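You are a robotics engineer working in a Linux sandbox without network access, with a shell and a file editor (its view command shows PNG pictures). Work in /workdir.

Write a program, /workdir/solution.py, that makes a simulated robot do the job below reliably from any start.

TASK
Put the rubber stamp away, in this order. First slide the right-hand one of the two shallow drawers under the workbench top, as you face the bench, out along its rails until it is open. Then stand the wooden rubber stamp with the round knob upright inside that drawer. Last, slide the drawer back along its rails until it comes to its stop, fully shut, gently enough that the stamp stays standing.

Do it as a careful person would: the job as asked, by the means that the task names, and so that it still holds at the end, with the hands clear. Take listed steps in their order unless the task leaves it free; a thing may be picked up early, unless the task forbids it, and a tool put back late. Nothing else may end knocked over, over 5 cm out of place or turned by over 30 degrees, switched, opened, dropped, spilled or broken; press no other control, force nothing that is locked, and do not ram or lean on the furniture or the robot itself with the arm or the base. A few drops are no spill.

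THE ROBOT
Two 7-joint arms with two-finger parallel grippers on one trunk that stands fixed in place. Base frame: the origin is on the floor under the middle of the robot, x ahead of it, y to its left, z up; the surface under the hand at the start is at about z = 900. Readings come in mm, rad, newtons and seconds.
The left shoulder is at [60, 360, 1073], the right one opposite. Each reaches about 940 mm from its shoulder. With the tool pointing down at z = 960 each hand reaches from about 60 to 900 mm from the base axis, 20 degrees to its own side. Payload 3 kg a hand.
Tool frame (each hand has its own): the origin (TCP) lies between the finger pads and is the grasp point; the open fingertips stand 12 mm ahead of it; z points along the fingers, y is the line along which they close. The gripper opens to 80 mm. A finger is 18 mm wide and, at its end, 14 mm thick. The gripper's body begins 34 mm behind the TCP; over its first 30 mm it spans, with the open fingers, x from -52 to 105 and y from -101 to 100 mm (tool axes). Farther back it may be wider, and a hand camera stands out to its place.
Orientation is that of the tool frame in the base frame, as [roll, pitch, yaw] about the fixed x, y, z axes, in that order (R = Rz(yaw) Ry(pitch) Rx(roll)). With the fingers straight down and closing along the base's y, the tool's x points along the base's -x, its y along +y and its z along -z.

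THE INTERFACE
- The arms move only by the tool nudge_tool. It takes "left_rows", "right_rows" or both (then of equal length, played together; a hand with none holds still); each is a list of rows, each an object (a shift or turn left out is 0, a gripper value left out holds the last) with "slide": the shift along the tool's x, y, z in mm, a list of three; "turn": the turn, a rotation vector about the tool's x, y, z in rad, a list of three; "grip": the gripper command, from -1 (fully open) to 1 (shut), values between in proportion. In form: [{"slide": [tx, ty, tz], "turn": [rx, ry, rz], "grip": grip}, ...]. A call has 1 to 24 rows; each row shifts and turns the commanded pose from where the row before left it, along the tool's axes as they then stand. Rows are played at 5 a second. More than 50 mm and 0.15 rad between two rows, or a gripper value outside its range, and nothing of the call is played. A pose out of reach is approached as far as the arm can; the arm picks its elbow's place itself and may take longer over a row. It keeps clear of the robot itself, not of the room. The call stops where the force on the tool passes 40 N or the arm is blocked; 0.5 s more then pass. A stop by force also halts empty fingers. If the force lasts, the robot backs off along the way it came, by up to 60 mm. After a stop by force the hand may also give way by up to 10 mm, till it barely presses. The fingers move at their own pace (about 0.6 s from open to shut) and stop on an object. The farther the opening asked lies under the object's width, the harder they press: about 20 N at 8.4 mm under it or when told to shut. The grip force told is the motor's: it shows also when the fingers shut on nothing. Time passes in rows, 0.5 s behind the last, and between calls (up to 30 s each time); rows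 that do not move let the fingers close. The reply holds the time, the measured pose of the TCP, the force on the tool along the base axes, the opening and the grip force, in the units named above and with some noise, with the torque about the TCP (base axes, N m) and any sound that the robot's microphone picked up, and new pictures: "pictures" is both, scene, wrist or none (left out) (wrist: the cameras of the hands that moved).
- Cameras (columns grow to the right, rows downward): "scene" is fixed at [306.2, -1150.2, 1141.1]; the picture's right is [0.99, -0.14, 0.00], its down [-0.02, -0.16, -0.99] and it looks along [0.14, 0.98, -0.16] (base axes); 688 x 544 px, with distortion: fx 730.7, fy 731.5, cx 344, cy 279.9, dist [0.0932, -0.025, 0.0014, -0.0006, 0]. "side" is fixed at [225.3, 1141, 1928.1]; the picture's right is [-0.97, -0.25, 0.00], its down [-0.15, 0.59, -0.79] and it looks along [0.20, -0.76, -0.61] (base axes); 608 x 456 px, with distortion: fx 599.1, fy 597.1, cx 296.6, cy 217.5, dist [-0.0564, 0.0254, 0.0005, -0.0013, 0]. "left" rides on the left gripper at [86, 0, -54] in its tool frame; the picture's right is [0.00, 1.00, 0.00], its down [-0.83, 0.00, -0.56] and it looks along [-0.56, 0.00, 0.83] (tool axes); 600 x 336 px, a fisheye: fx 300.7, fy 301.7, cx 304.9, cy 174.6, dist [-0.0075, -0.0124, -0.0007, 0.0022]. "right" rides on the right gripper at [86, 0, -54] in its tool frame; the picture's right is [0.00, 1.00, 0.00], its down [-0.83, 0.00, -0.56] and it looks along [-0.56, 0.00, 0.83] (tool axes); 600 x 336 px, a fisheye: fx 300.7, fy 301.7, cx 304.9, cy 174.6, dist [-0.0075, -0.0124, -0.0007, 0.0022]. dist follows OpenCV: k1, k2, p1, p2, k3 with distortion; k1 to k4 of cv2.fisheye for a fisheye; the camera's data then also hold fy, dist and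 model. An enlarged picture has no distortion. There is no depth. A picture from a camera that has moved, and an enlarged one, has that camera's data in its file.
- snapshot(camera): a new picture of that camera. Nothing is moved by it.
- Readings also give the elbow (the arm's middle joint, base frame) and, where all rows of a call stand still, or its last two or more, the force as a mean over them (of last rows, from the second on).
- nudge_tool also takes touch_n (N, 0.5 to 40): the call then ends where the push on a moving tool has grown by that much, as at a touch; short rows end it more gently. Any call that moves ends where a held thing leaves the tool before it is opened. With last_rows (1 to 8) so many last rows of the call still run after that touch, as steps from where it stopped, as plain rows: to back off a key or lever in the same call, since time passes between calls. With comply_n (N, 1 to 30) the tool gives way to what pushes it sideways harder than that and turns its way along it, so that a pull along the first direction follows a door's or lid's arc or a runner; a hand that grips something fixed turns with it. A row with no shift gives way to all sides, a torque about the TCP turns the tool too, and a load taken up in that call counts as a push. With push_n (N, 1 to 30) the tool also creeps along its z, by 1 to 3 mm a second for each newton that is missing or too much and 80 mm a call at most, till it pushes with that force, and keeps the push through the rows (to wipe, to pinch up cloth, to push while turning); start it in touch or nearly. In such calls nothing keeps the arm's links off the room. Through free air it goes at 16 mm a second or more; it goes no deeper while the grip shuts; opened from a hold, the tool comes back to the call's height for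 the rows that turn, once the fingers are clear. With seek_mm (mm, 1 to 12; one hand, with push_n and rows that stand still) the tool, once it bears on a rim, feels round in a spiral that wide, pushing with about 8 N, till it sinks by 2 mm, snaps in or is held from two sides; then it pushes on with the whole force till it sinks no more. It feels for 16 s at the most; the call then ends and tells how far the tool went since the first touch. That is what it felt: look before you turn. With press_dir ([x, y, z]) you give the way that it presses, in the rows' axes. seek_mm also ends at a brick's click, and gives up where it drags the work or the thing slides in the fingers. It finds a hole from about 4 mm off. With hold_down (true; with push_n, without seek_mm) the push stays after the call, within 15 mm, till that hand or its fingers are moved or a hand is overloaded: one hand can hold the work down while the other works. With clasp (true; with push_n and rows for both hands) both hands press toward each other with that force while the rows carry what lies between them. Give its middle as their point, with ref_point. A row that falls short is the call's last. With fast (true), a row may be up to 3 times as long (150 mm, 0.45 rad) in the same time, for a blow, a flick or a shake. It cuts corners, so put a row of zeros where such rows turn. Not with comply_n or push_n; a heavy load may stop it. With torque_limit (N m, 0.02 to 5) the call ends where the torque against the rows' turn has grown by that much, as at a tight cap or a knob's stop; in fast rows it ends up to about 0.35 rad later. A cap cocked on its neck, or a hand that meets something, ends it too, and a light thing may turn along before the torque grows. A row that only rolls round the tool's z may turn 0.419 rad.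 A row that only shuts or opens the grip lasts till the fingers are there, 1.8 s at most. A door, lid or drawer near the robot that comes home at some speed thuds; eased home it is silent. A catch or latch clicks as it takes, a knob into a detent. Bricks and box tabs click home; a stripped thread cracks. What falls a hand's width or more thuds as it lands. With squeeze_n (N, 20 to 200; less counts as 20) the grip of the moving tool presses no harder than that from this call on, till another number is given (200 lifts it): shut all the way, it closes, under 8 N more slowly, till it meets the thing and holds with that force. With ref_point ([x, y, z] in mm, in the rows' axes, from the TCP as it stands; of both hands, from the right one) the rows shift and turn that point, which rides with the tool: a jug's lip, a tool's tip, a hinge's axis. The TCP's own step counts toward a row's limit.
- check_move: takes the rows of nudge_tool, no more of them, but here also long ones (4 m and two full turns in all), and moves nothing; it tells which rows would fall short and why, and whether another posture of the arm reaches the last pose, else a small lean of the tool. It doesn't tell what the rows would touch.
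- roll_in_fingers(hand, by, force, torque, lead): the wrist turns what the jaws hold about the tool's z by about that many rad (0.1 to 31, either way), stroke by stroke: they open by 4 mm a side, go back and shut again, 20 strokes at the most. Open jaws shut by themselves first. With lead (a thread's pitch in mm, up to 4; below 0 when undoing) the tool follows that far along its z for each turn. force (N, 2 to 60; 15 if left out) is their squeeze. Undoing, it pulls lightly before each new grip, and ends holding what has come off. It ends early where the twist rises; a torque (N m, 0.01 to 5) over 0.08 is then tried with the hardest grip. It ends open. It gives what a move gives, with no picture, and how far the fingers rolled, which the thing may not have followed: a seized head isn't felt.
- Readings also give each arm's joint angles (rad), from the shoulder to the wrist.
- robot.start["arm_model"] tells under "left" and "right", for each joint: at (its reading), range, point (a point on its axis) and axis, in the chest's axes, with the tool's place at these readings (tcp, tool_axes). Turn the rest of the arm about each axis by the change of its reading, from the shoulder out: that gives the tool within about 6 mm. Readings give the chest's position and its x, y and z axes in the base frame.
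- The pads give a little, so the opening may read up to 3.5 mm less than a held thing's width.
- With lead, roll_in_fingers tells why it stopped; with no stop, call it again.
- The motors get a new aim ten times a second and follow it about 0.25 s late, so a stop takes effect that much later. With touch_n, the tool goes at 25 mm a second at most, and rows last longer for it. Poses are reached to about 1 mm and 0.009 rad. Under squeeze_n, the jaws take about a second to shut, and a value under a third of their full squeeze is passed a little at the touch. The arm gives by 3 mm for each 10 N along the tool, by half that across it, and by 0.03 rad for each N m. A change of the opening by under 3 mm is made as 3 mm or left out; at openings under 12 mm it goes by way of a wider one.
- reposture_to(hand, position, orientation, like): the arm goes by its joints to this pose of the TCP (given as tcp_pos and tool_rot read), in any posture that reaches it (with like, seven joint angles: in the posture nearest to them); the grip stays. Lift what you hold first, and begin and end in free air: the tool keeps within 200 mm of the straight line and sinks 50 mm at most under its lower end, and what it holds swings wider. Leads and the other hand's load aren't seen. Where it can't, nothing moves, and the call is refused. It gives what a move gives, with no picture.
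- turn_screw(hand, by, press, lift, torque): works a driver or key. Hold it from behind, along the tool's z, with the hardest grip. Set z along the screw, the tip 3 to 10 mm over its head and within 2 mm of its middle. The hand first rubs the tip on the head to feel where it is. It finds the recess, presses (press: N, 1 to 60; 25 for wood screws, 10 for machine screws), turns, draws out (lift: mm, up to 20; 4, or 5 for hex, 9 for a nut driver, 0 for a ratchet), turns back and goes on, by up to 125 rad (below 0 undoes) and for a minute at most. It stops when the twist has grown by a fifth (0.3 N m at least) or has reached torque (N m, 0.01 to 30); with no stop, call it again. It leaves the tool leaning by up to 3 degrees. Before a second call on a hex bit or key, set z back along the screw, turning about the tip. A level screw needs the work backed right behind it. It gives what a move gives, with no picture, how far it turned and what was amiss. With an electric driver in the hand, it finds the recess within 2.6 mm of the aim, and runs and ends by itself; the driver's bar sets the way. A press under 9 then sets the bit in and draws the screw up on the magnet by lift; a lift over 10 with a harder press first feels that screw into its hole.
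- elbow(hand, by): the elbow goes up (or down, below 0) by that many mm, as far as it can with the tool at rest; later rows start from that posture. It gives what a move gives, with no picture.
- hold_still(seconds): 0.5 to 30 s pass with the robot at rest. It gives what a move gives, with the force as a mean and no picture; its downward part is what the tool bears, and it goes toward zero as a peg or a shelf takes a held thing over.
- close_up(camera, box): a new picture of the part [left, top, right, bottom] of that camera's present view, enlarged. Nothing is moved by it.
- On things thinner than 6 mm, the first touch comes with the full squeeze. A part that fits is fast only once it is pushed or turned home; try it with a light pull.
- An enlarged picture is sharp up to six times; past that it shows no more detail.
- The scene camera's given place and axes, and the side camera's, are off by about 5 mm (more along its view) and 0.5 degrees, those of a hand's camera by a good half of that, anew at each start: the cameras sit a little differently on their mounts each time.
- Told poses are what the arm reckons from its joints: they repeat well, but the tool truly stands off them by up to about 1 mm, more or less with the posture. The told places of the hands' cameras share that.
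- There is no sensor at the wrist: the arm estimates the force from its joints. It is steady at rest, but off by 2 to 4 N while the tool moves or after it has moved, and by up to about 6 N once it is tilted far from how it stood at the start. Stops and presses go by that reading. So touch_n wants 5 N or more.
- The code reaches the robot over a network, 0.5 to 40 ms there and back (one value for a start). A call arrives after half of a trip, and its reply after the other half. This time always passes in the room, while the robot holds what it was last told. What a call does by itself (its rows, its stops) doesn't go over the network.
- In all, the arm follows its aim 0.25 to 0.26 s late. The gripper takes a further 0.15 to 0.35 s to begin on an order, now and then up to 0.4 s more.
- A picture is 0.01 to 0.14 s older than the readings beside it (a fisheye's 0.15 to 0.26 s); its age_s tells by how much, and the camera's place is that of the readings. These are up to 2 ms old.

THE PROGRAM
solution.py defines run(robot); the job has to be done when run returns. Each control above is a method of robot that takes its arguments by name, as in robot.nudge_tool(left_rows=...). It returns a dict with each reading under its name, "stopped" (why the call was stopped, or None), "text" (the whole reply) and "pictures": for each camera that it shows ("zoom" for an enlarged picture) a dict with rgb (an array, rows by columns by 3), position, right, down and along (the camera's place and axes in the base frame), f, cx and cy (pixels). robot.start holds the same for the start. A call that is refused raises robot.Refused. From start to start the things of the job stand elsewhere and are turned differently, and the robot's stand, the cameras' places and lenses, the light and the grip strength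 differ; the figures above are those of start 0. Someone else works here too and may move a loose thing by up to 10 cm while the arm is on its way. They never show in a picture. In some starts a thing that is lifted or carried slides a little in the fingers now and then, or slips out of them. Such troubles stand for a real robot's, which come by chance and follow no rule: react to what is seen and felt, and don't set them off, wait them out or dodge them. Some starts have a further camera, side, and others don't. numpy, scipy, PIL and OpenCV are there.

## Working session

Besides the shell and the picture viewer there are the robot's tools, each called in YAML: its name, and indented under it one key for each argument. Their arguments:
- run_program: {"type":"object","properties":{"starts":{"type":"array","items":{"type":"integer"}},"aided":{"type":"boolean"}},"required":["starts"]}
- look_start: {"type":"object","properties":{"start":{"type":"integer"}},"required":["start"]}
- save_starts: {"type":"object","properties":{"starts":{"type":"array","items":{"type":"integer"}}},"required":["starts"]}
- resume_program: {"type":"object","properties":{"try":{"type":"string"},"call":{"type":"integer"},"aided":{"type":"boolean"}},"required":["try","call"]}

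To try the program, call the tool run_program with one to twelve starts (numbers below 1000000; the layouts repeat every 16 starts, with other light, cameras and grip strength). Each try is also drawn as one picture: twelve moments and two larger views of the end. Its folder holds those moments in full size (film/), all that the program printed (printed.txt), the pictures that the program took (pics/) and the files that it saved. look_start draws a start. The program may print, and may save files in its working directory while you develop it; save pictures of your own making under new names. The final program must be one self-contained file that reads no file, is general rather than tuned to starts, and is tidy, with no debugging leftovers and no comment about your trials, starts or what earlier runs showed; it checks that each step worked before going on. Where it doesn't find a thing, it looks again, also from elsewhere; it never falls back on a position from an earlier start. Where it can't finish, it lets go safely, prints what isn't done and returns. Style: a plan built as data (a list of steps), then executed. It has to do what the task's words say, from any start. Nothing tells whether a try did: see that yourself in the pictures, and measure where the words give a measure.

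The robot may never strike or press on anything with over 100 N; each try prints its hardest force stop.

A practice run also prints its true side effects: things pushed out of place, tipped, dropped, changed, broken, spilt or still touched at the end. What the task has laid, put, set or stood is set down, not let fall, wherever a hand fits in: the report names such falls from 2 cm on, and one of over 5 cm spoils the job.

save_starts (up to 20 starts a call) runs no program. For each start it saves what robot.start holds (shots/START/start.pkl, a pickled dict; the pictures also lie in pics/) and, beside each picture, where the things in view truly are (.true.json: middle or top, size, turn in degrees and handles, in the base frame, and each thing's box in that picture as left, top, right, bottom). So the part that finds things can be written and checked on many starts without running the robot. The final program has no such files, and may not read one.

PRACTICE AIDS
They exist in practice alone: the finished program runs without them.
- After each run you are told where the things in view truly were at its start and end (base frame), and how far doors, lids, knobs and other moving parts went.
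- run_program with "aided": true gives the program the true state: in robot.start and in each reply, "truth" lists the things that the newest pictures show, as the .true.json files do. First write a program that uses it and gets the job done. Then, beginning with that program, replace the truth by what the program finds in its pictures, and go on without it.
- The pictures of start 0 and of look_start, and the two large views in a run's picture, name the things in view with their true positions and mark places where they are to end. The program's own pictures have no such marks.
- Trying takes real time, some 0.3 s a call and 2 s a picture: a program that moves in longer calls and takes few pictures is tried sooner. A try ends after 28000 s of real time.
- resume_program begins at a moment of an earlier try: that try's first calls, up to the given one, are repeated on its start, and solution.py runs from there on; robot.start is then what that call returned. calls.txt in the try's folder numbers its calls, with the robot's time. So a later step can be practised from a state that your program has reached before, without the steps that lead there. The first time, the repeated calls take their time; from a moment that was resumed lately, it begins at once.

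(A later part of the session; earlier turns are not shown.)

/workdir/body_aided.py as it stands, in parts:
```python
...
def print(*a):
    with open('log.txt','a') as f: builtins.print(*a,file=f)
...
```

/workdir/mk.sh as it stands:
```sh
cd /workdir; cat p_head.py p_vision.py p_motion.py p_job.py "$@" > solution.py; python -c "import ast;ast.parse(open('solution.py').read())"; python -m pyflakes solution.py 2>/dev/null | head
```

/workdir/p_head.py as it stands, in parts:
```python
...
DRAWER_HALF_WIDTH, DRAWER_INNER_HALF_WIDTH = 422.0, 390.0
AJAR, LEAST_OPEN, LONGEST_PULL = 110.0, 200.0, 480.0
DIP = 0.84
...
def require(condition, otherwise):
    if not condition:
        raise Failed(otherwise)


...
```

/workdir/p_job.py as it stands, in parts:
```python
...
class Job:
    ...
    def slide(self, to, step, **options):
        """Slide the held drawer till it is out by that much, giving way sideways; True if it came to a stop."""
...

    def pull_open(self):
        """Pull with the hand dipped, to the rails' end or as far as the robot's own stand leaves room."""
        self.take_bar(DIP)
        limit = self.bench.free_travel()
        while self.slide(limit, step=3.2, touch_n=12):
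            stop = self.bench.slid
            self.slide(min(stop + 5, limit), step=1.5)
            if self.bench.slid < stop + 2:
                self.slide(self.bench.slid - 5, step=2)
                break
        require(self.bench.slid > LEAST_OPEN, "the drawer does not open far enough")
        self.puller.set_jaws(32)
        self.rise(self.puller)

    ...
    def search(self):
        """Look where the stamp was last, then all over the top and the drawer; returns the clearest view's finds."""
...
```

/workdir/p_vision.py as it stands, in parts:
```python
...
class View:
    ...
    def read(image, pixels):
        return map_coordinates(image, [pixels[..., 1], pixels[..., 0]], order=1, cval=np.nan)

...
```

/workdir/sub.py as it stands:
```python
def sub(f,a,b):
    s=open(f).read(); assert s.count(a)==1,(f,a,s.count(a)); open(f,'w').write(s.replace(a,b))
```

View /workdir/runs/031_start5093/film.png

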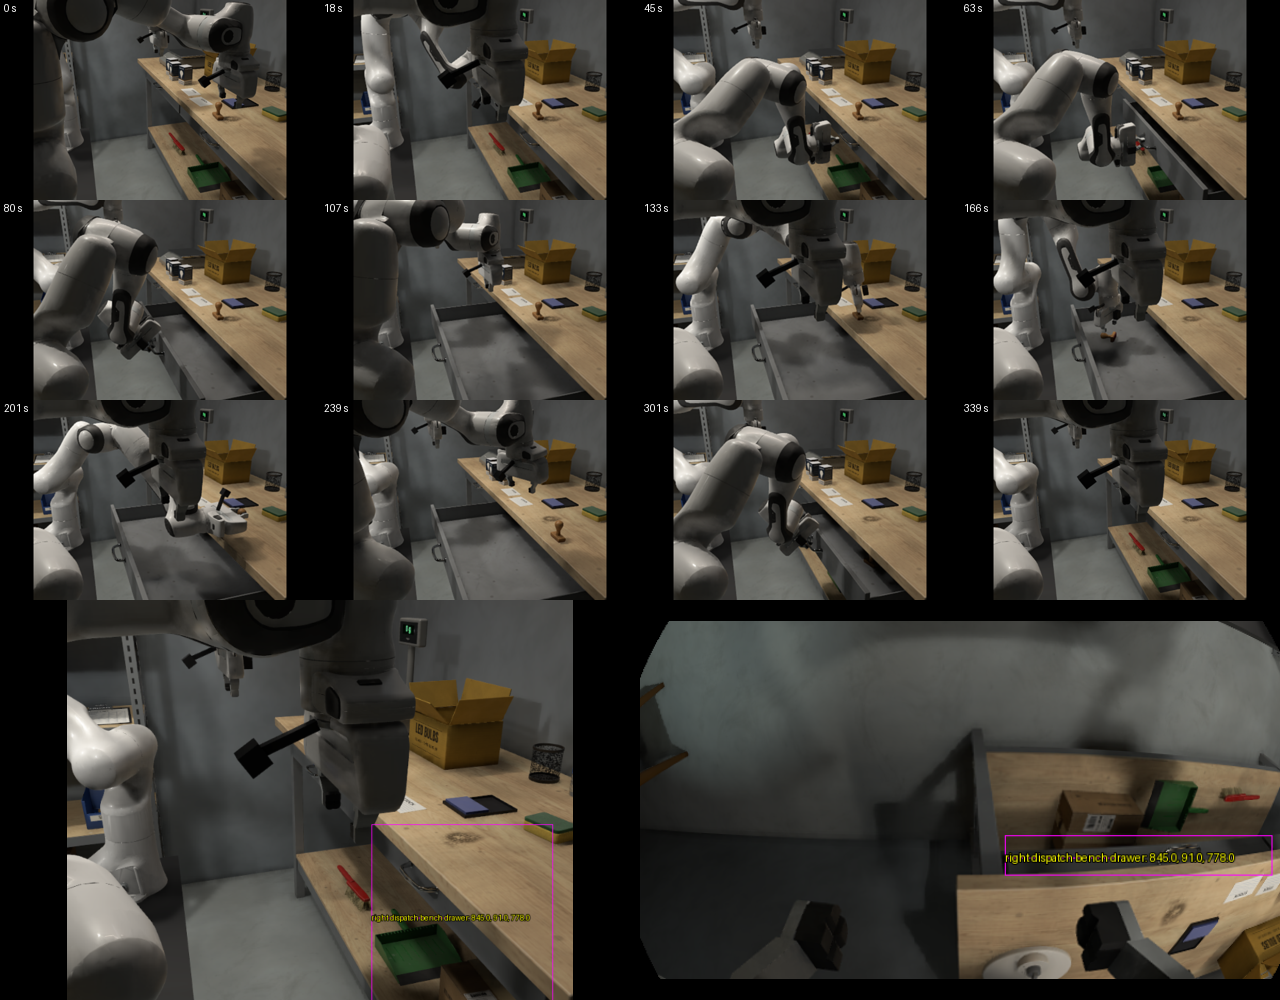

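View /workdir/runs/031_start5042/film.png

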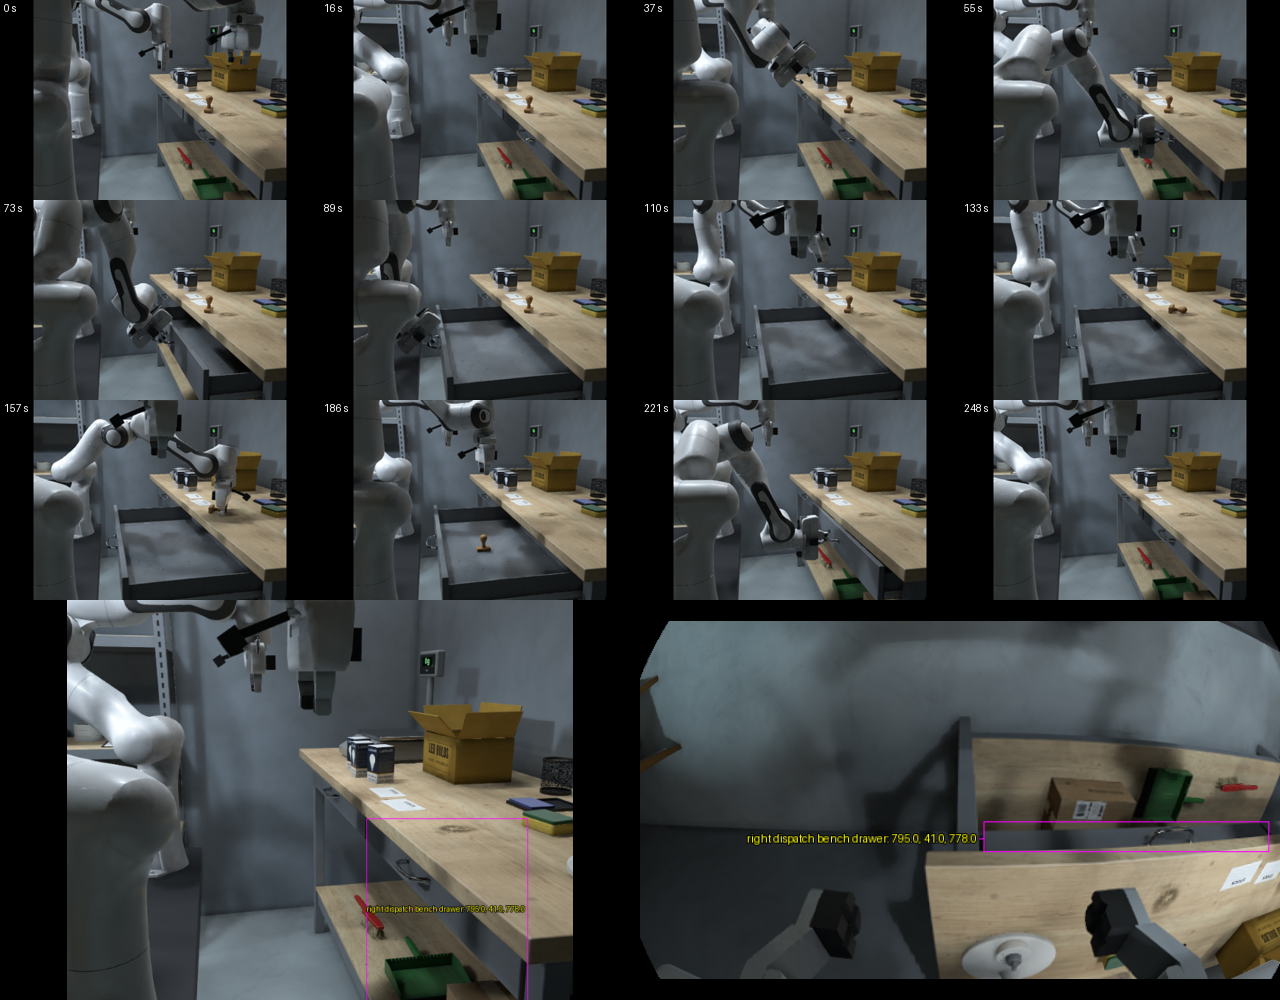

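```bash
cd /workdir && cp solution.py old/solution_v3.py && cat p_dev.py show.sh; sed -n 20,70p runs/032_start5246/calls.txt | tr '\n' ';'; echo; sed -n 20,60p runs/030_start414/calls.txt | tr '\n' ';'
```

```text
# ---- development logging
import builtins, traceback
def dlog(*a):
    with open('log.txt','a') as f: builtins.print(*a,file=f)
class Spy:
    def __init__(s,r): s.r=r; s.start=r.start; s.Refused=r.Refused; s.n=0; s.truth={}; s.checks=0; s.note(r.start)
    def note(s,rep):
        for t in rep.get('truth',[]) or []:
            for k in ('stamp','drawer'):
                if k in t['name']: s.truth[k]=t
    def __getattr__(s,name):
        def call(**k):
            s.n+=1
            try: rep=getattr(s.r,name)(**k)
            except s.r.Refused as e: dlog('   refused',name,str(e)[:200]); raise
            if name=='snapshot': s.truth.pop('stamp',None)
            s.note(rep)
            if name=='check_move':
                s.checks+=1
                if 'fall short' in rep['text']: dlog('     check:',list(k)[0][0],len(list(k.values())[0]),rep['text'][:130].replace('\n',' '))
            if name in('nudge_tool','reposture_to'):
                n=k.get('hand') or ('left' if 'left_rows' in k else 'right')
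                extra=[x[:120] for x in rep['text'].split('\n') if not x.startswith(('left_','right_','clock','chest','stops so')) and 'joints allow' not in x]
                dlog(f"    . {s.n} {name[:5]} {n[0]} t={rep['clock']} p={rep[n+'_tcp_pos']} F={rep[n+'_contact_force']} w={rep[n+'_gripper_width']} g={rep[n+'_grasp_force']} q={np.round(rep[n+'_joint angles'],1).tolist()}",extra or '')
            return rep
        return call
_run=run; _attempt=attempt; _fit_stamp=fit_stamp; _plan_move=plan_move; _fit_propped=fit_propped
R1=lambda x:np.round(x,1).tolist()
def desc(st): return f"mid={R1(st.knob-23*st.rot[:,2])} tilt={np.degrees(np.arccos(np.clip(st.rot[2,2],-1,1))):.0f}"
def fit_stamp(view,bench):
    fs=_fit_stamp(view,bench); f=fs and fs[0]; t=SPY.truth.get('stamp')
    dlog('  fit',SPY.n,f and f"{desc(f.stamp)} q={[round(float(x.quality),2) for x in fs]}",'| true',t and (t['centre'],t['tilt']),t and f and f"err={R1((f.stamp.knob-23*f.stamp.rot[:,2]-t['centre'])@view.tool_rot)}"); return fs
def fit_propped(a,b):
    f=_fit_propped(a,b)
    if f is not a: dlog('  PROPPED',desc(f.stamp),round(f.quality,2))
    return f
def plan_move(*a):
    c=SPY.checks; m=_plan_move(*a)
    if m is None: dlog('  noplan',SPY.checks-c); return m
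    g,p=m.hold,m.carry[-1]
    dlog(f"  plan {m.hand.name} {'DRAG' if m.drags else 'grasp'} yaw={g.yaw:.2f} lean={g.lean:.2f} -> {R1(a[2].local(p.pos))} yaw={p.yaw:.2f} lean={p.lean:.2f} height={m.carry[1].pos[2]:.0f} upright={m.stamp.carried(g,p).upright} checks={SPY.checks-c}"); return m
def attempt(robot,action,job):
    n=SPY.n; r=_attempt(robot,action,job); b=job.bench
    dlog(action.__name__,f'[{n}-{SPY.n}]',r and 'FAILED '+r[:150] or 'ok',b and action.__name__ not in('find_stamp','choose_move','close_in','move_stamp','check_stamp','let_go') and f"bar={R1(b.bar)} yaw={np.degrees(b.yaw):.2f} slid={b.slid:.1f}" or '')
    return r
def run(robot):
    global SPY
    SPY=Spy(robot); _run(SPY)
for r in "$@"; do echo "== $r"; awk '/^pull_open/{p=1} p' $r/log.txt | grep -v "^    \. \|check:\|^let_go\|^find_stamp.*ok\|^close_in.*ok\|^choose.*ok\|^push_in.*ok\|^ease_home.*ok\|^park.*ok\|^pull_open.*ok" | awk '/^  fit/{if(l!="")n++; l=$0; next} {if(l!=""){print l " (+" n+0 ")"; l=""; n=0} print}' | cut -c1-170; done
20 26.1 s reposture_to;21 27.2 s nudge_tool;22 29.7 s nudge_tool;23 33.0 s nudge_tool;24 34.9 s nudge_tool;25 41.0 s reposture_to;26 42.9 s nudge_tool;27 44.0 s hold_still;28 44.1 s snapshot;29 45.5 s nudge_tool;30 47.1 s nudge_tool;31 50.4 s nudge_tool;32 51.3 s nudge_tool;33 52.8 s nudge_tool;34 53.6 s nudge_tool;35 54.7 s nudge_tool;36 56.6 s nudge_tool;37 59.5 s nudge_tool;38 62.6 s nudge_tool;39 64.0 s nudge_tool;40 65.3 s nudge_tool;41 66.8 s nudge_tool;42 68.9 s nudge_tool;43 71.5 s nudge_tool;44 73.2 s nudge_tool;45 74.5 s nudge_tool;46 75.7 s nudge_tool;47 77.2 s nudge_tool;48 78.3 s nudge_tool;49 79.1 s nudge_tool;50 81.7 s nudge_tool;51 86.8 s nudge_tool;52 92.0 s nudge_tool;53 97.1 s nudge_tool;54 102.2 s nudge_tool;55 104.2 s nudge_tool;56 105.5 s nudge_tool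;57 106.7 s nudge_tool;58 108.2 s nudge_tool;59 111.0 s nudge_tool;60 116.9 s reposture_to;61 118.9 s nudge_tool;62 122.0 s nudge_tool;63 122.0 s check_move;64 124.8 s nudge_tool;65 125.9 s hold_still;66 125.9 s snapshot;67 126.1 s check_move;68 127.8 s nudge_tool;69 128.9 s hold_still;70 129.0 s snapshot;
20 25.5 s reposture_to;21 26.6 s nudge_tool;22 28.9 s nudge_tool;23 32.8 s nudge_tool;24 35.4 s nudge_tool;25 41.5 s reposture_to;26 43.5 s nudge_tool;27 44.6 s hold_still;28 44.6 s snapshot;29 46.1 s nudge_tool;30 47.6 s nudge_tool;31 50.6 s nudge_tool;32 51.5 s nudge_tool;33 53.0 s nudge_tool;34 53.8 s nudge_tool;35 54.9 s nudge_tool;36 56.8 s nudge_tool;37 63.9 s nudge_tool;38 67.0 s nudge_tool;39 68.3 s nudge_tool;40 69.6 s nudge_tool;41 71.1 s nudge_tool;42 72.8 s nudge_tool;43 80.2 s nudge_tool;44 85.5 s nudge_tool;45 90.8 s nudge_tool;46 96.1 s nudge_tool;47 101.4 s nudge_tool;48 102.9 s nudge_tool;49 104.2 s nudge_tool;50 105.3 s nudge_tool;51 106.9 s nudge_tool;52 109.6 s nudge_tool;53 115.5 s reposture_to;54 117.4 s nudge_tool;55 121.3 s nudge_tool;56 121.3 s check_move;57 124.0 s nudge_tool;58 125.1 s hold_still;59 125.1 s snapshot;60 125.3 s check_move;
```

```bash
cd /workdir && sh mk.sh p_dev.py
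```

```text
(no output)
```

run_program:
  starts: [5246]
  aided: true

```text
start 5246: the program ran to its end; ended at 226 s after 117 calls; force stops 0; side effects: none; picture: runs/033_start5246/film.png
truly, at the start (base frame, mm): right dispatch bench drawer middle [845.0, 91.0, 778.0], slid to 0.0 (shut 0.0, open 415.0); rubber stamp middle [864.0, 83.0, 939.0], turned 128.0 degrees; desk fan vanes middle [901.0, -270.0, 1165.0], turned to 0.0 degrees (shut 0.0, open 180.0); desk fan speed dial middle [873.0, -270.0, 947.0], turned to 0.0 degrees (shut 0.0, open 120.0); desk fan middle [943.0, -270.0, 1099.0], turned -90.0 degrees; stock card middle [738.0, 300.0, 900.0], turned -85.0 degrees; stock card middle [748.0, 460.0, 900.0], turned -90.0 degrees; sponge middle [968.0, 20.0, 916.0]; boxed bulb middle [778.0, 620.0, 957.0], turned -77.0 degrees
truly, at the end (base frame, mm): right dispatch bench drawer middle [845.0, 91.0, 778.0], slid to 0.0 (shut 0.0, open 415.0); rubber stamp middle [891.0, 92.0, 786.0], turned 48.0 degrees
truly, parts that move: right dispatch bench drawer slides from 0 (shut) to 415 (open) mm: 0 at the start, 0 to 415 on the way, 0 at the end; desk fan vanes turns from 0 (shut) to 180 (open) degrees: 0 at the start, 0 to 0 on the way, 0 at the end; desk fan speed dial turns from 0 (shut) to 120 (open) degrees: 0 at the start, 0 to 0 on the way, 0 at the end; ink pad lid turns from 0 (shut) to 180 (open) degrees: 180 at the start, 180 to 180 on the way, 180 at the end; spray bottle trigger turns from 0 (shut) to 20 (open) degrees: -0 at the start, -0 to -0 on the way, -0 at the end
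The stamp stands in the drawer and the drawer is shut.
```

```bash
cd /workdir && grep "^    \. " runs/033_start5246/log.txt | sed -n 20,42p | cut -c1-260; cat > solution.py <<'E'
def run(robot):
    s=robot.start
    print(s.get('stopped'), [ (k,s[k]) for k in s if k.endswith(('tcp_pos','contact_force','gripper_width','grasp_force','ft_torque')) and k.startswith('right')])
    print([x[:200] for x in s['text'].split('\n') if not x.startswith(('left_','right_','chest'))])
E
```

```text
    . 32 nudge r t=49.8 p=[632.5, 89.7, 798.0] F=[0.7, 1.5, 1.4] w=0.0 g=20.6 q=[0.6, 1.0, 0.3, 1.7, -2.4, 1.4, -2.1] 
    . 33 nudge r t=51.3 p=[632.5, 89.7, 798.0] F=[0.6, 1.4, 1.4] w=32.0 g=0.0 q=[0.6, 1.0, 0.3, 1.7, -2.4, 1.4, -2.1] 
    . 34 nudge r t=52.1 p=[633.9, 90.2, 798.3] F=[-1.1, 1.2, 2.1] w=32.0 g=0.2 q=[0.6, 1.0, 0.3, 1.7, -2.4, 1.4, -2.0] 
    . 35 nudge r t=53.2 p=[633.7, 90.2, 798.2] F=[-1.1, 1.2, 2.2] w=32.0 g=0.2 q=[0.6, 1.0, 0.3, 1.7, -2.4, 1.4, -2.0] 
    . 36 nudge r t=55.1 p=[664.7, 89.5, 797.5] F=[-1.7, 2.6, 2.8] w=32.0 g=0.1 q=[0.6, 1.0, 0.3, 1.6, -2.4, 1.3, -2.1] 
    . 37 nudge r t=57.8 p=[664.6, 89.6, 798.3] F=[-0.9, 2.3, -0.2] w=11.2 g=16.8 q=[0.6, 1.0, 0.3, 1.6, -2.4, 1.3, -2.1] 
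    . 38 nudge r t=60.9 p=[644.5, 89.1, 798.3] F=[6.6, 5.6, 1.7] w=11.2 g=26.5 q=[0.6, 1.0, 0.3, 1.7, -2.4, 1.4, -2.1] 
    . 39 nudge r t=62.3 p=[598.2, 88.9, 798.3] F=[5.5, 2.1, 2.2] w=11.2 g=25.9 q=[0.6, 1.0, 0.3, 1.8, -2.4, 1.5, -2.0] 
    . 40 nudge r t=63.6 p=[553.4, 89.2, 798.4] F=[5.7, 2.1, 2.7] w=11.2 g=25.9 q=[0.6, 0.9, 0.3, 1.9, -2.3, 1.6, -2.0] 
    . 41 nudge r t=65.6 p=[553.5, 89.2, 798.5] F=[1.4, 1.8, 2.7] w=32.3 g=0.0 q=[0.6, 0.9, 0.3, 1.9, -2.3, 1.6, -2.0] 
    . 42 nudge r t=67.6 p=[550.5, 89.6, 799.5] F=[-0.3, 1.5, 1.1] w=32.3 g=0.1 q=[0.3, 0.8, 0.5, 1.9, -1.8, 0.8, -2.6] 
    . 43 nudge r t=70.5 p=[551.3, 89.6, 799.8] F=[-1.2, 0.3, 1.0] w=11.7 g=25.7 q=[0.3, 0.8, 0.5, 1.9, -1.8, 0.8, -2.6] 
    . 44 nudge r t=75.8 p=[480.3, 89.3, 800.2] F=[5.2, 3.2, 0.4] w=11.7 g=26.3 q=[0.3, 0.7, 0.6, 2.0, -1.8, 0.8, -2.4] 
    . 45 nudge r t=81.2 p=[408.1, 89.4, 800.1] F=[4.8, 5.1, 3.4] w=11.7 g=26.4 q=[0.4, 0.6, 0.6, 2.2, -1.8, 0.9, -2.3] 
    . 46 nudge r t=86.5 p=[335.2, 89.5, 800.2] F=[7.8, 6.2, 1.8] w=11.7 g=25.3 q=[0.4, 0.6, 0.7, 2.3, -1.7, 1.0, -2.2] 
    . 47 nudge r t=91.9 p=[259.4, 89.1, 800.1] F=[6.1, 5.1, 1.9] w=11.7 g=25.6 q=[0.5, 0.6, 0.8, 2.4, -1.6, 1.0, -2.1] 
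    . 48 nudge r t=93.9 p=[246.5, 89.1, 800.4] F=[1.4, 3.5, 2.1] w=11.7 g=26.0 q=[0.6, 0.6, 0.8, 2.4, -1.6, 1.0, -2.1] ['stopped in row 8 (right hand): the force on the tool changed by as much as was asked; the commanded pose now lies on the']
    . 49 nudge r t=95.3 p=[246.5, 89.1, 800.4] F=[11.7, 8.1, 1.3] w=11.7 g=25.6 q=[0.6, 0.6, 0.8, 2.4, -1.6, 1.0, -2.1] 
    . 50 nudge r t=96.4 p=[246.5, 89.1, 800.4] F=[1.8, 1.5, 1.7] w=11.7 g=25.7 q=[0.6, 0.6, 0.8, 2.4, -1.6, 1.0, -2.1] 
    . 51 nudge r t=97.9 p=[246.7, 89.0, 799.0] F=[1.1, 1.3, -0.9] w=31.6 g=0.0 q=[0.6, 0.6, 0.8, 2.4, -1.6, 1.0, -2.1] 
    . 52 nudge r t=100.7 p=[494.0, 88.3, 1066.7] F=[0.6, -0.1, -0.4] w=31.6 g=0.1 q=[0.2, 0.1, 0.8, 2.1, -1.0, 0.7, -3.1] 
    . 53 repos r t=106.7 p=[493.9, 89.6, 1068.2] F=[-0.3, -0.2, -0.3] w=31.6 g=0.0 q=[0.7, 0.2, 0.2, 1.8, -0.0, 1.1, 0.8] 
    . 54 nudge r t=108.4 p=[493.9, 89.5, 1068.2] F=[-0.3, -0.3, -0.3] w=80.1 g=0.0 q=[0.7, 0.2, 0.2, 1.8, -0.0, 1.1, 0.8] 
```

resume_program:
  try: "032_start5246"
  call: 43

```text
start 5246: the program ran to its end; ended at 72 s after 0 calls; force stops 0; side effects: bench drawer2 is still touched; picture: runs/034_start5246/film.png
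truly, at the start (base frame, mm): right dispatch bench drawer middle [845.0, 91.0, 778.0], slid to 0.0 (shut 0.0, open 415.0); rubber stamp middle [864.0, 83.0, 939.0], turned 128.0 degrees; desk fan vanes middle [901.0, -270.0, 1165.0], turned to 0.0 degrees (shut 0.0, open 180.0); desk fan speed dial middle [873.0, -270.0, 947.0], turned to 0.0 degrees (shut 0.0, open 120.0); desk fan middle [943.0, -270.0, 1099.0], turned -90.0 degrees; stock card middle [738.0, 300.0, 900.0], turned -85.0 degrees; stock card middle [748.0, 460.0, 900.0], turned -90.0 degrees; sponge middle [968.0, 20.0, 916.0]; boxed bulb middle [778.0, 620.0, 957.0], turned -77.0 degrees
truly, at the end (base frame, mm): right dispatch bench drawer middle [734.0, 91.0, 778.0], slid to 110.6 (shut 0.0, open 415.0); rubber stamp middle [864.0, 83.0, 939.0], turned 128.0 degrees; stock card middle [738.0, 300.0, 900.0], turned -85.0 degrees; stock card middle [748.0, 460.0, 900.0], turned -90.0 degrees; sponge middle [968.0, 20.0, 916.0]
truly, parts that move: right dispatch bench drawer slides from 0 (shut) to 415 (open) mm: 0 at the start, 0 to 110.8 on the way, 110.6 at the end; desk fan vanes turns from 0 (shut) to 180 (open) degrees: 0 at the start, 0 to 0 on the way, 0 at the end; desk fan speed dial turns from 0 (shut) to 120 (open) degrees: 0 at the start, 0 to 0 on the way, 0 at the end
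None [('right_tcp_pos', [552.1, 89.9, 798.9]), ('right_contact_force', [-3.8, -0.4, -0.3]), ('right_ft_torque', [-0.11, 0.08, 0.09]), ('right_gripper_width', 11.7), ('right_grasp_force', 26.2)]
['clock: 71.5', "right joints allow a turn about the tool's z of: [4.712, -1.047]"]
```

resume_program:
  try: "032_start5246"
  call: 44

```text
start 5246: the program ran to its end; ended at 73 s after 0 calls; force stops 0; side effects: bench drawer2 is still touched; picture: runs/035_start5246/film.png
truly, at the start (base frame, mm): right dispatch bench drawer middle [845.0, 91.0, 778.0], slid to 0.0 (shut 0.0, open 415.0); rubber stamp middle [864.0, 83.0, 939.0], turned 128.0 degrees; desk fan vanes middle [901.0, -270.0, 1165.0], turned to 0.0 degrees (shut 0.0, open 180.0); desk fan speed dial middle [873.0, -270.0, 947.0], turned to 0.0 degrees (shut 0.0, open 120.0); desk fan middle [943.0, -270.0, 1099.0], turned -90.0 degrees; stock card middle [738.0, 300.0, 900.0], turned -85.0 degrees; stock card middle [748.0, 460.0, 900.0], turned -90.0 degrees; sponge middle [968.0, 20.0, 916.0]; boxed bulb middle [778.0, 620.0, 957.0], turned -77.0 degrees
truly, at the end (base frame, mm): right dispatch bench drawer middle [725.0, 91.0, 778.0], slid to 119.2 (shut 0.0, open 415.0); rubber stamp middle [864.0, 83.0, 939.0], turned 128.0 degrees; stock card middle [738.0, 300.0, 900.0], turned -85.0 degrees; stock card middle [748.0, 460.0, 900.0], turned -90.0 degrees; sponge middle [968.0, 20.0, 916.0]
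truly, parts that move: right dispatch bench drawer slides from 0 (shut) to 415 (open) mm: 0 at the start, 0 to 119.2 on the way, 119.2 at the end; desk fan vanes turns from 0 (shut) to 180 (open) degrees: 0 at the start, 0 to 0 on the way, 0 at the end; desk fan speed dial turns from 0 (shut) to 120 (open) degrees: 0 at the start, 0 to 0 on the way, 0 at the end
stopped in row 6 (right hand): the force on the tool changed by as much as was asked; the commanded pose now lies on the row's line, as far along as the tool got [('right_tcp_pos', [543.5, 89.8, 798.7]), ('right_contact_force', [-4.3, 1.2, 1.2]), ('right_ft_torque', [-0.33, 0.21, -0.33]), ('right_gripper_width', 11.7), ('right_grasp_force', 25.9)]
['clock: 73.2', "right joints allow a turn about the tool's z of: [4.712, -1.047]", "stopped in row 6 (right hand): the force on the tool changed by as much as was asked; the commanded pose now lies on the row's line, as far along as the tool got"]
```

resume_program:
  try: "032_start5246"
  call: 45

```text
start 5246: the program ran to its end; ended at 75 s after 0 calls; force stops 0; side effects: bench drawer2 is still touched; picture: runs/036_start5246/film.png
truly, at the start (base frame, mm): right dispatch bench drawer middle [845.0, 91.0, 778.0], slid to 0.0 (shut 0.0, open 415.0); rubber stamp middle [864.0, 83.0, 939.0], turned 128.0 degrees; desk fan vanes middle [901.0, -270.0, 1165.0], turned to 0.0 degrees (shut 0.0, open 180.0); desk fan speed dial middle [873.0, -270.0, 947.0], turned to 0.0 degrees (shut 0.0, open 120.0); desk fan middle [943.0, -270.0, 1099.0], turned -90.0 degrees; stock card middle [738.0, 300.0, 900.0], turned -85.0 degrees; stock card middle [748.0, 460.0, 900.0], turned -90.0 degrees; sponge middle [968.0, 20.0, 916.0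]; boxed bulb middle [778.0, 620.0, 957.0], turned -77.0 degrees
truly, at the end (base frame, mm): right dispatch bench drawer middle [725.0, 91.0, 778.0], slid to 119.2 (shut 0.0, open 415.0); rubber stamp middle [864.0, 83.0, 939.0], turned 128.0 degrees; stock card middle [738.0, 300.0, 900.0], turned -85.0 degrees; stock card middle [748.0, 460.0, 900.0], turned -90.0 degrees; sponge middle [968.0, 20.0, 916.0]
truly, parts that move: right dispatch bench drawer slides from 0 (shut) to 415 (open) mm: 0 at the start, 0 to 119.2 on the way, 119.2 at the end; desk fan vanes turns from 0 (shut) to 180 (open) degrees: 0 at the start, 0 to 0 on the way, 0 at the end; desk fan speed dial turns from 0 (shut) to 120 (open) degrees: 0 at the start, 0 to 0 on the way, 0 at the end
None [('right_tcp_pos', [543.5, 89.8, 798.7]), ('right_contact_force', [4.4, 4.8, 1.2]), ('right_ft_torque', [-0.27, 0.16, -0.38]), ('right_gripper_width', 11.7), ('right_grasp_force', 26.0)]
['clock: 74.5', "right joints allow a turn about the tool's z of: [4.712, -1.047]"]
```

```bash
cd /workdir && cat > t19.py <<'E'
import glob,re,numpy as np
rows=[]
for f in sorted(glob.glob('runs/0*/log.txt')):
    L=open(f).read().split('\n')
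    try:
        i=[k for k,l in enumerate(L) if l.startswith('ease_off_catch')][0]
        j=[k for k,l in enumerate(L) if l.startswith('pull_open')][0]
    except IndexError: continue
    yaw=re.search(r'yaw=(-?[\d.]+)',L[i]); 
    if not yaw: continue
    a=np.radians(float(yaw.group(1))); u=np.array([np.cos(a),np.sin(a),0])
    def F(l):
        m=re.search(r'F=\[(.*?)\]',l); return round(float(np.array(eval(m.group(1)))@u),1) if m else None
    c=[l for l in L[:i] if l.startswith('    . ')][-4:]
    p=[l for l in L[i:j] if l.startswith('    . ')]
    rows.append((f.split('/')[1],[F(l) for l in c],[(F(l) if 'stopped' not in l else f'*{F(l)}') for l in p[1:-4]]))
seen={}
for r in rows: seen[r[0].split('start')[1]]=r
print(len(seen))
for r in list(seen.values())[-45:]: print(r[0],*r[1],'|',*r[2])
print(np.percentile([r[1][-1]-r[1][0] for r in seen.values()],[0,10,50,90,100]))
E
python t19.py
```

```text
53
012_start37 2.5 2.2 6.7 6.3 | -0.8 -0.5 -2.8 6.7 6.1 6.4 5.1 *0.2 9.6 -0.1
012_start38 -0.5 5.2 5.1 4.3 | -0.4 0.5 -2.0 6.3 5.9 5.7 *0.1 9.9 0.2
011_start39 1.5 1.9 6.9 6.3 | 0.1 -0.8 4.4 5.8 4.0 4.5 *-0.9 -5.0 *0.4 -4.1 1.1
012_start40 0.3 0.1 8.7 5.0 | -0.4 -1.4 4.3 7.1 6.2 *-0.6 8.9 0.2
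012_start41 3.9 3.9 10.8 8.4 | 4.6 1.0 8.4 10.0 9.3 8.8 *4.9 14.6 5.9 5.0
011_start42 0.4 0.2 7.3 5.9 | 0.3 0.4 -2.8 5.8 7.6 6.8 8.6 *0.5 -6.6 *0.7 -4.4 0.4
011_start43 -2.4 -2.6 5.0 4.1 | -0.8 -1.0 -3.4 7.2 6.6 5.9 5.2 *0.7 -6.4 *2.5 -3.6 0.6
012_start44 2.5 18.1 5.9 6.8 | 2.7 7.9 8.0 8.7 8.1 7.3 *5.1 15.3 4.3 2.5
012_start45 -3.0 -3.3 2.0 2.8 | -1.7 -2.4 3.8 3.6 4.1 3.9 *-1.8 8.3 0.8
012_start46 -2.4 -3.2 2.3 1.6 | -1.8 0.9 3.3 5.2 5.5 5.6 *0.3 9.5 1.0 -0.1
012_start47 2.2 10.0 7.6 6.7 | 1.9 -0.8 6.7 7.8 2.9
013_start48 0.9 0.1 6.8 5.6 | 0.6 -2.0 6.9 6.6 4.7 6.1 *-1.5 10.8 0.3 1.2
016_start49 0.7 0.3 6.8 5.2 | 1.0 1.0 7.0 5.9 6.2 6.1 *2.2 11.8 2.7
013_start50 2.1 1.4 7.1 5.5 | 1.0 1.2 7.7 6.9 5.5 6.2 *0.6 12.4 1.2 0.1
015_start52 -0.4 0.2 6.8 4.3 | 0.2 -3.0 7.8 6.0 7.3 7.2 *-0.0 9.7 0.1 1.7
013_start54 -3.3 -3.0 1.9 0.6 | -1.7 -4.0 4.5 2.8 4.2 *-0.7 7.8 -2.4
013_start56 -2.0 8.6 4.3 5.5 | -1.1 -1.7 4.8 4.1 5.2 *0.3 9.3 0.7
013_start57 0.5 -0.2 9.4 6.1 | 0.2 -1.5 8.7 8.8 8.3 8.8 *3.1 12.7 3.6 4.0
015_start59 -1.4 -1.7 5.9 4.4 | 0.3 -3.3 6.8 5.1 5.9 4.6 *0.5 10.0 1.2
013_start60 -4.9 -6.6 0.9 1.2 | -4.4 -4.6 3.3 3.4 3.5 1.9 *-0.5 9.0 0.4
013_start61 2.4 2.1 8.1 5.6 | 0.9 -1.9 7.3 6.9 7.7 6.8 *1.5 13.2 0.3 1.3
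013_start62 -2.3 -3.1 3.7 2.0 | -0.5 -0.5 -3.5 4.6 4.4 3.5 3.4 *-1.2 7.4 -1.8
015_start63 -0.8 -0.8 4.6 3.2 | -1.0 -2.1 4.7 4.0
015_start64 -3.4 -3.3 2.4 1.4 | -2.0 -1.1 -4.4 5.0 4.1 4.5 5.0 *0.1 10.7 -1.0
015_start67 0.8 -0.8 6.1 3.8 | -1.1 -0.5 5.6 5.3 5.4 5.3 *-1.4 8.4 -1.3
015_start69 2.6 3.1 8.9 7.7 | 1.7 1.1 8.6 8.1 8.1 8.6 *3.6 13.8 6.2
015_start71 -1.5 -0.7 3.3 1.9 | -1.4 -4.0 4.2 4.1 5.1 4.4 *-2.1 8.4 -1.2
019_start121 -0.3 -0.8 5.9 7.3 | 1.4 2.1 -0.5 7.7 6.8 8.7 5.9 *1.3 9.9 0.7
019_start122 3.0 3.2 9.2 8.5 | 2.4 2.1 7.1 6.9 7.9 6.6 *2.5 13.2 1.9
019_start123 4.5 4.6 12.1 10.9 | 1.6 1.4 5.4 9.1 8.3 8.9 *2.9 13.1 2.1
027_start304 -3.9 3.5 3.6 2.8 | -2.2 -2.3 -6.1 2.9 5.7 5.1 5.4 *-0.7 11.7 0.2
027_start306 1.2 6.9 4.5 7.8 | 0.4 0.2 -1.5 7.0 6.3 5.9 5.8 *0.3 11.7 0.9
027_start308 -1.2 6.6 3.4 4.3 | -1.5 -2.1 5.8 7.4 6.5 6.8 *2.8 10.7 3.4 2.1
027_start310 0.4 8.4 6.6 5.0 | 2.1 2.1 -0.7 6.3 6.7 5.5 7.3 *1.8 10.4 3.0
027_start311 -1.9 5.4 2.8 5.3 | -0.4 0.3 -3.9 5.5 3.5 4.3 5.6 *-0.1 8.1 -1.5
027_start312 -2.1 5.4 3.2 3.5 | -0.3 -2.2 4.7 5.0 5.8 4.2 *0.2 9.4 -0.6
027_start316 3.0 8.3 6.5 6.8 | 2.4 3.5 7.3 7.1 7.6 6.4 *4.4 14.9 3.1
027_start317 -2.2 4.4 3.2 3.2 | 1.9 -1.5 6.4 5.5 6.3 5.0 *-0.6 11.2 0.2 -0.3
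028_start319 -1.5 7.4 6.8 4.9 | 1.1 1.8 6.2 6.9
028_start321 -4.8 1.8 2.7 1.5 | -1.2 -3.5 4.0 4.9 4.0 4.5 *-3.3 6.0 -3.3 -1.8
028_start323 -2.5 6.7 5.2 4.2 | 0.6 -4.0 6.4 8.6 5.8 8.2 *-1.4 9.0 -1.3
028_start329 -2.0 6.8 4.6 7.6 | -0.3 -0.5 7.1 6.3 8.0 6.9 *1.0 10.8 1.9 -0.2
028_start331 -3.1 4.3 0.2 2.0 | -1.4 -1.5 -5.0 5.0 4.6 5.0 4.9 *-0.4 10.2 -1.8
028_start335 -1.5 6.1 5.3 3.1 | 1.3 -2.1 6.7 6.6
033_start5246 -0.9 6.6 5.5 5.7 | -0.3 -1.2 5.2 4.8 7.8 6.1 *1.4 11.7 1.8
[2.2  3.48 5.1  7.1  9.6 ]
```

```bash
cd /workdir && python - <<'E'
from sub import sub
sub('p_job.py','''            stop = self.bench.slid
            self.slide(min(stop + 5, limit), step=1.5)
            if self.bench.slid < stop + 2:
                self.slide(self.bench.slid - 5, step=2)
                break
        require(''','''            if self.resists_tug(min(TUG, limit - self.bench.slid)):
                break
        require(''')
sub('p_job.py','''    def pull_open(self):
''','''    def resists_tug(self, tug):
        """Whether the drawer stays put when the arm is stretched that much, which overcomes mere friction."""
        before = self.bench.slid
        self.slide(before + tug, step=1.5)
        stayed = self.bench.slid < before + 2
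        if stayed:
            self.slide(self.bench.slid - tug, step=2)
        return stayed

    def pull_open(self):
''')
sub('p_head.py','AJAR, LEAST_OPEN, LONGEST_PULL = 110.0, 200.0, 480.0','AJAR, LEAST_OPEN, LONGEST_PULL, TUG = 110.0, 200.0, 480.0, 9.0')
E
sed -n '/def resists_tug/,/def push_in/p' p_job.py
cat > solution.py <<'E'
import numpy as np
from scipy.spatial.transform import Rotation
def run(robot):
    s=robot.start
    R=Rotation.from_euler('xyz',s['right_tool_rot']).as_matrix()
    r=robot.nudge_tool(right_rows=[{'slide':(R.T@[-1.5,0,0]).tolist()}]*6)
    print(s['right_tcp_pos'],s['right_contact_force'],'->',r['right_tcp_pos'],r['right_contact_force'])
E
```

```text
    def resists_tug(self, tug):
        """Whether the drawer stays put when the arm is stretched that much, which overcomes mere friction."""
        before = self.bench.slid
        self.slide(before + tug, step=1.5)
        stayed = self.bench.slid < before + 2
        if stayed:
            self.slide(self.bench.slid - tug, step=2)
        return stayed

    def pull_open(self):
        """Pull with the hand dipped, to the rails' end or as far as the robot's own stand leaves room."""
        self.take_bar(DIP)
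        limit = self.bench.free_travel()
        while self.slide(limit, step=3.2, touch_n=12):
            if self.resists_tug(min(TUG, limit - self.bench.slid)):
                break
        require(self.bench.slid > LEAST_OPEN, "the drawer does not open far enough")
        self.puller.set_jaws(32)
        self.rise(self.puller)

    def push_in(self):
```

resume_program:
  try: "032_start5246"
  call: 44

```text
start 5246: the program ran to its end; ended at 75 s after 1 calls; force stops 0; side effects: bench drawer2 is still touched; picture: runs/037_start5246/film.png
truly, at the start (base frame, mm): right dispatch bench drawer middle [845.0, 91.0, 778.0], slid to 0.0 (shut 0.0, open 415.0); rubber stamp middle [864.0, 83.0, 939.0], turned 128.0 degrees; desk fan vanes middle [901.0, -270.0, 1165.0], turned to 0.0 degrees (shut 0.0, open 180.0); desk fan speed dial middle [873.0, -270.0, 947.0], turned to 0.0 degrees (shut 0.0, open 120.0); desk fan middle [943.0, -270.0, 1099.0], turned -90.0 degrees; stock card middle [738.0, 300.0, 900.0], turned -85.0 degrees; stock card middle [748.0, 460.0, 900.0], turned -90.0 degrees; sponge middle [968.0, 20.0, 916.0]; boxed bulb middle [778.0, 620.0, 957.0], turned -77.0 degrees
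truly, at the end (base frame, mm): right dispatch bench drawer middle [721.0, 91.0, 778.0], slid to 123.5 (shut 0.0, open 415.0); rubber stamp middle [864.0, 83.0, 939.0], turned 128.0 degrees; stock card middle [738.0, 300.0, 900.0], turned -85.0 degrees; stock card middle [748.0, 460.0, 900.0], turned -90.0 degrees; sponge middle [968.0, 20.0, 916.0]
truly, parts that move: right dispatch bench drawer slides from 0 (shut) to 415 (open) mm: 0 at the start, 0 to 123.5 on the way, 123.5 at the end; desk fan vanes turns from 0 (shut) to 180 (open) degrees: 0 at the start, 0 to 0 on the way, 0 at the end; desk fan speed dial turns from 0 (shut) to 120 (open) degrees: 0 at the start, 0 to 0 on the way, 0 at the end
[543.5, 89.8, 798.7] [-4.3, 1.2, 1.2] -> [539.2, 89.9, 798.5] [7.2, 4.8, -0.9]
```

```bash
cd /workdir && python - <<'E'
from sub import sub
sub('p_head.py','480.0, 9.0','480.0, 10.0')
E
sh mk.sh; cp solution.py old/solution_v4.py; diff old/solution_v3.py solution.py; awk 'length>120' solution.py; tail -3 solution.py; md5sum solution.py
```

```text
46c46
< AJAR, LEAST_OPEN, LONGEST_PULL = 110.0, 200.0, 480.0
---
> AJAR, LEAST_OPEN, LONGEST_PULL, TUG = 110.0, 200.0, 480.0, 10.0
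974a975,983
>     def resists_tug(self, tug):
>         """Whether the drawer stays put when the arm is stretched that much, which overcomes mere friction."""
>         before = self.bench.slid
>         self.slide(before + tug, step=1.5)
>         stayed = self.bench.slid < before + 2
>         if stayed:
>             self.slide(self.bench.slid - tug, step=2)
>         return stayed
> 
980,983c989
<             stop = self.bench.slid
<             self.slide(min(stop + 5, limit), step=1.5)
<             if self.bench.slid < stop + 2:
<                 self.slide(self.bench.slid - 5, step=2)
---
>             if self.resists_tug(min(TUG, limit - self.bench.slid)):
            return
        index = actions.index(step.back_to or step.action)
    print("The stamp stands in the drawer and the drawer is shut.")
454102b69f0e4cc049dbec7dcfc09e34  solution.py
```

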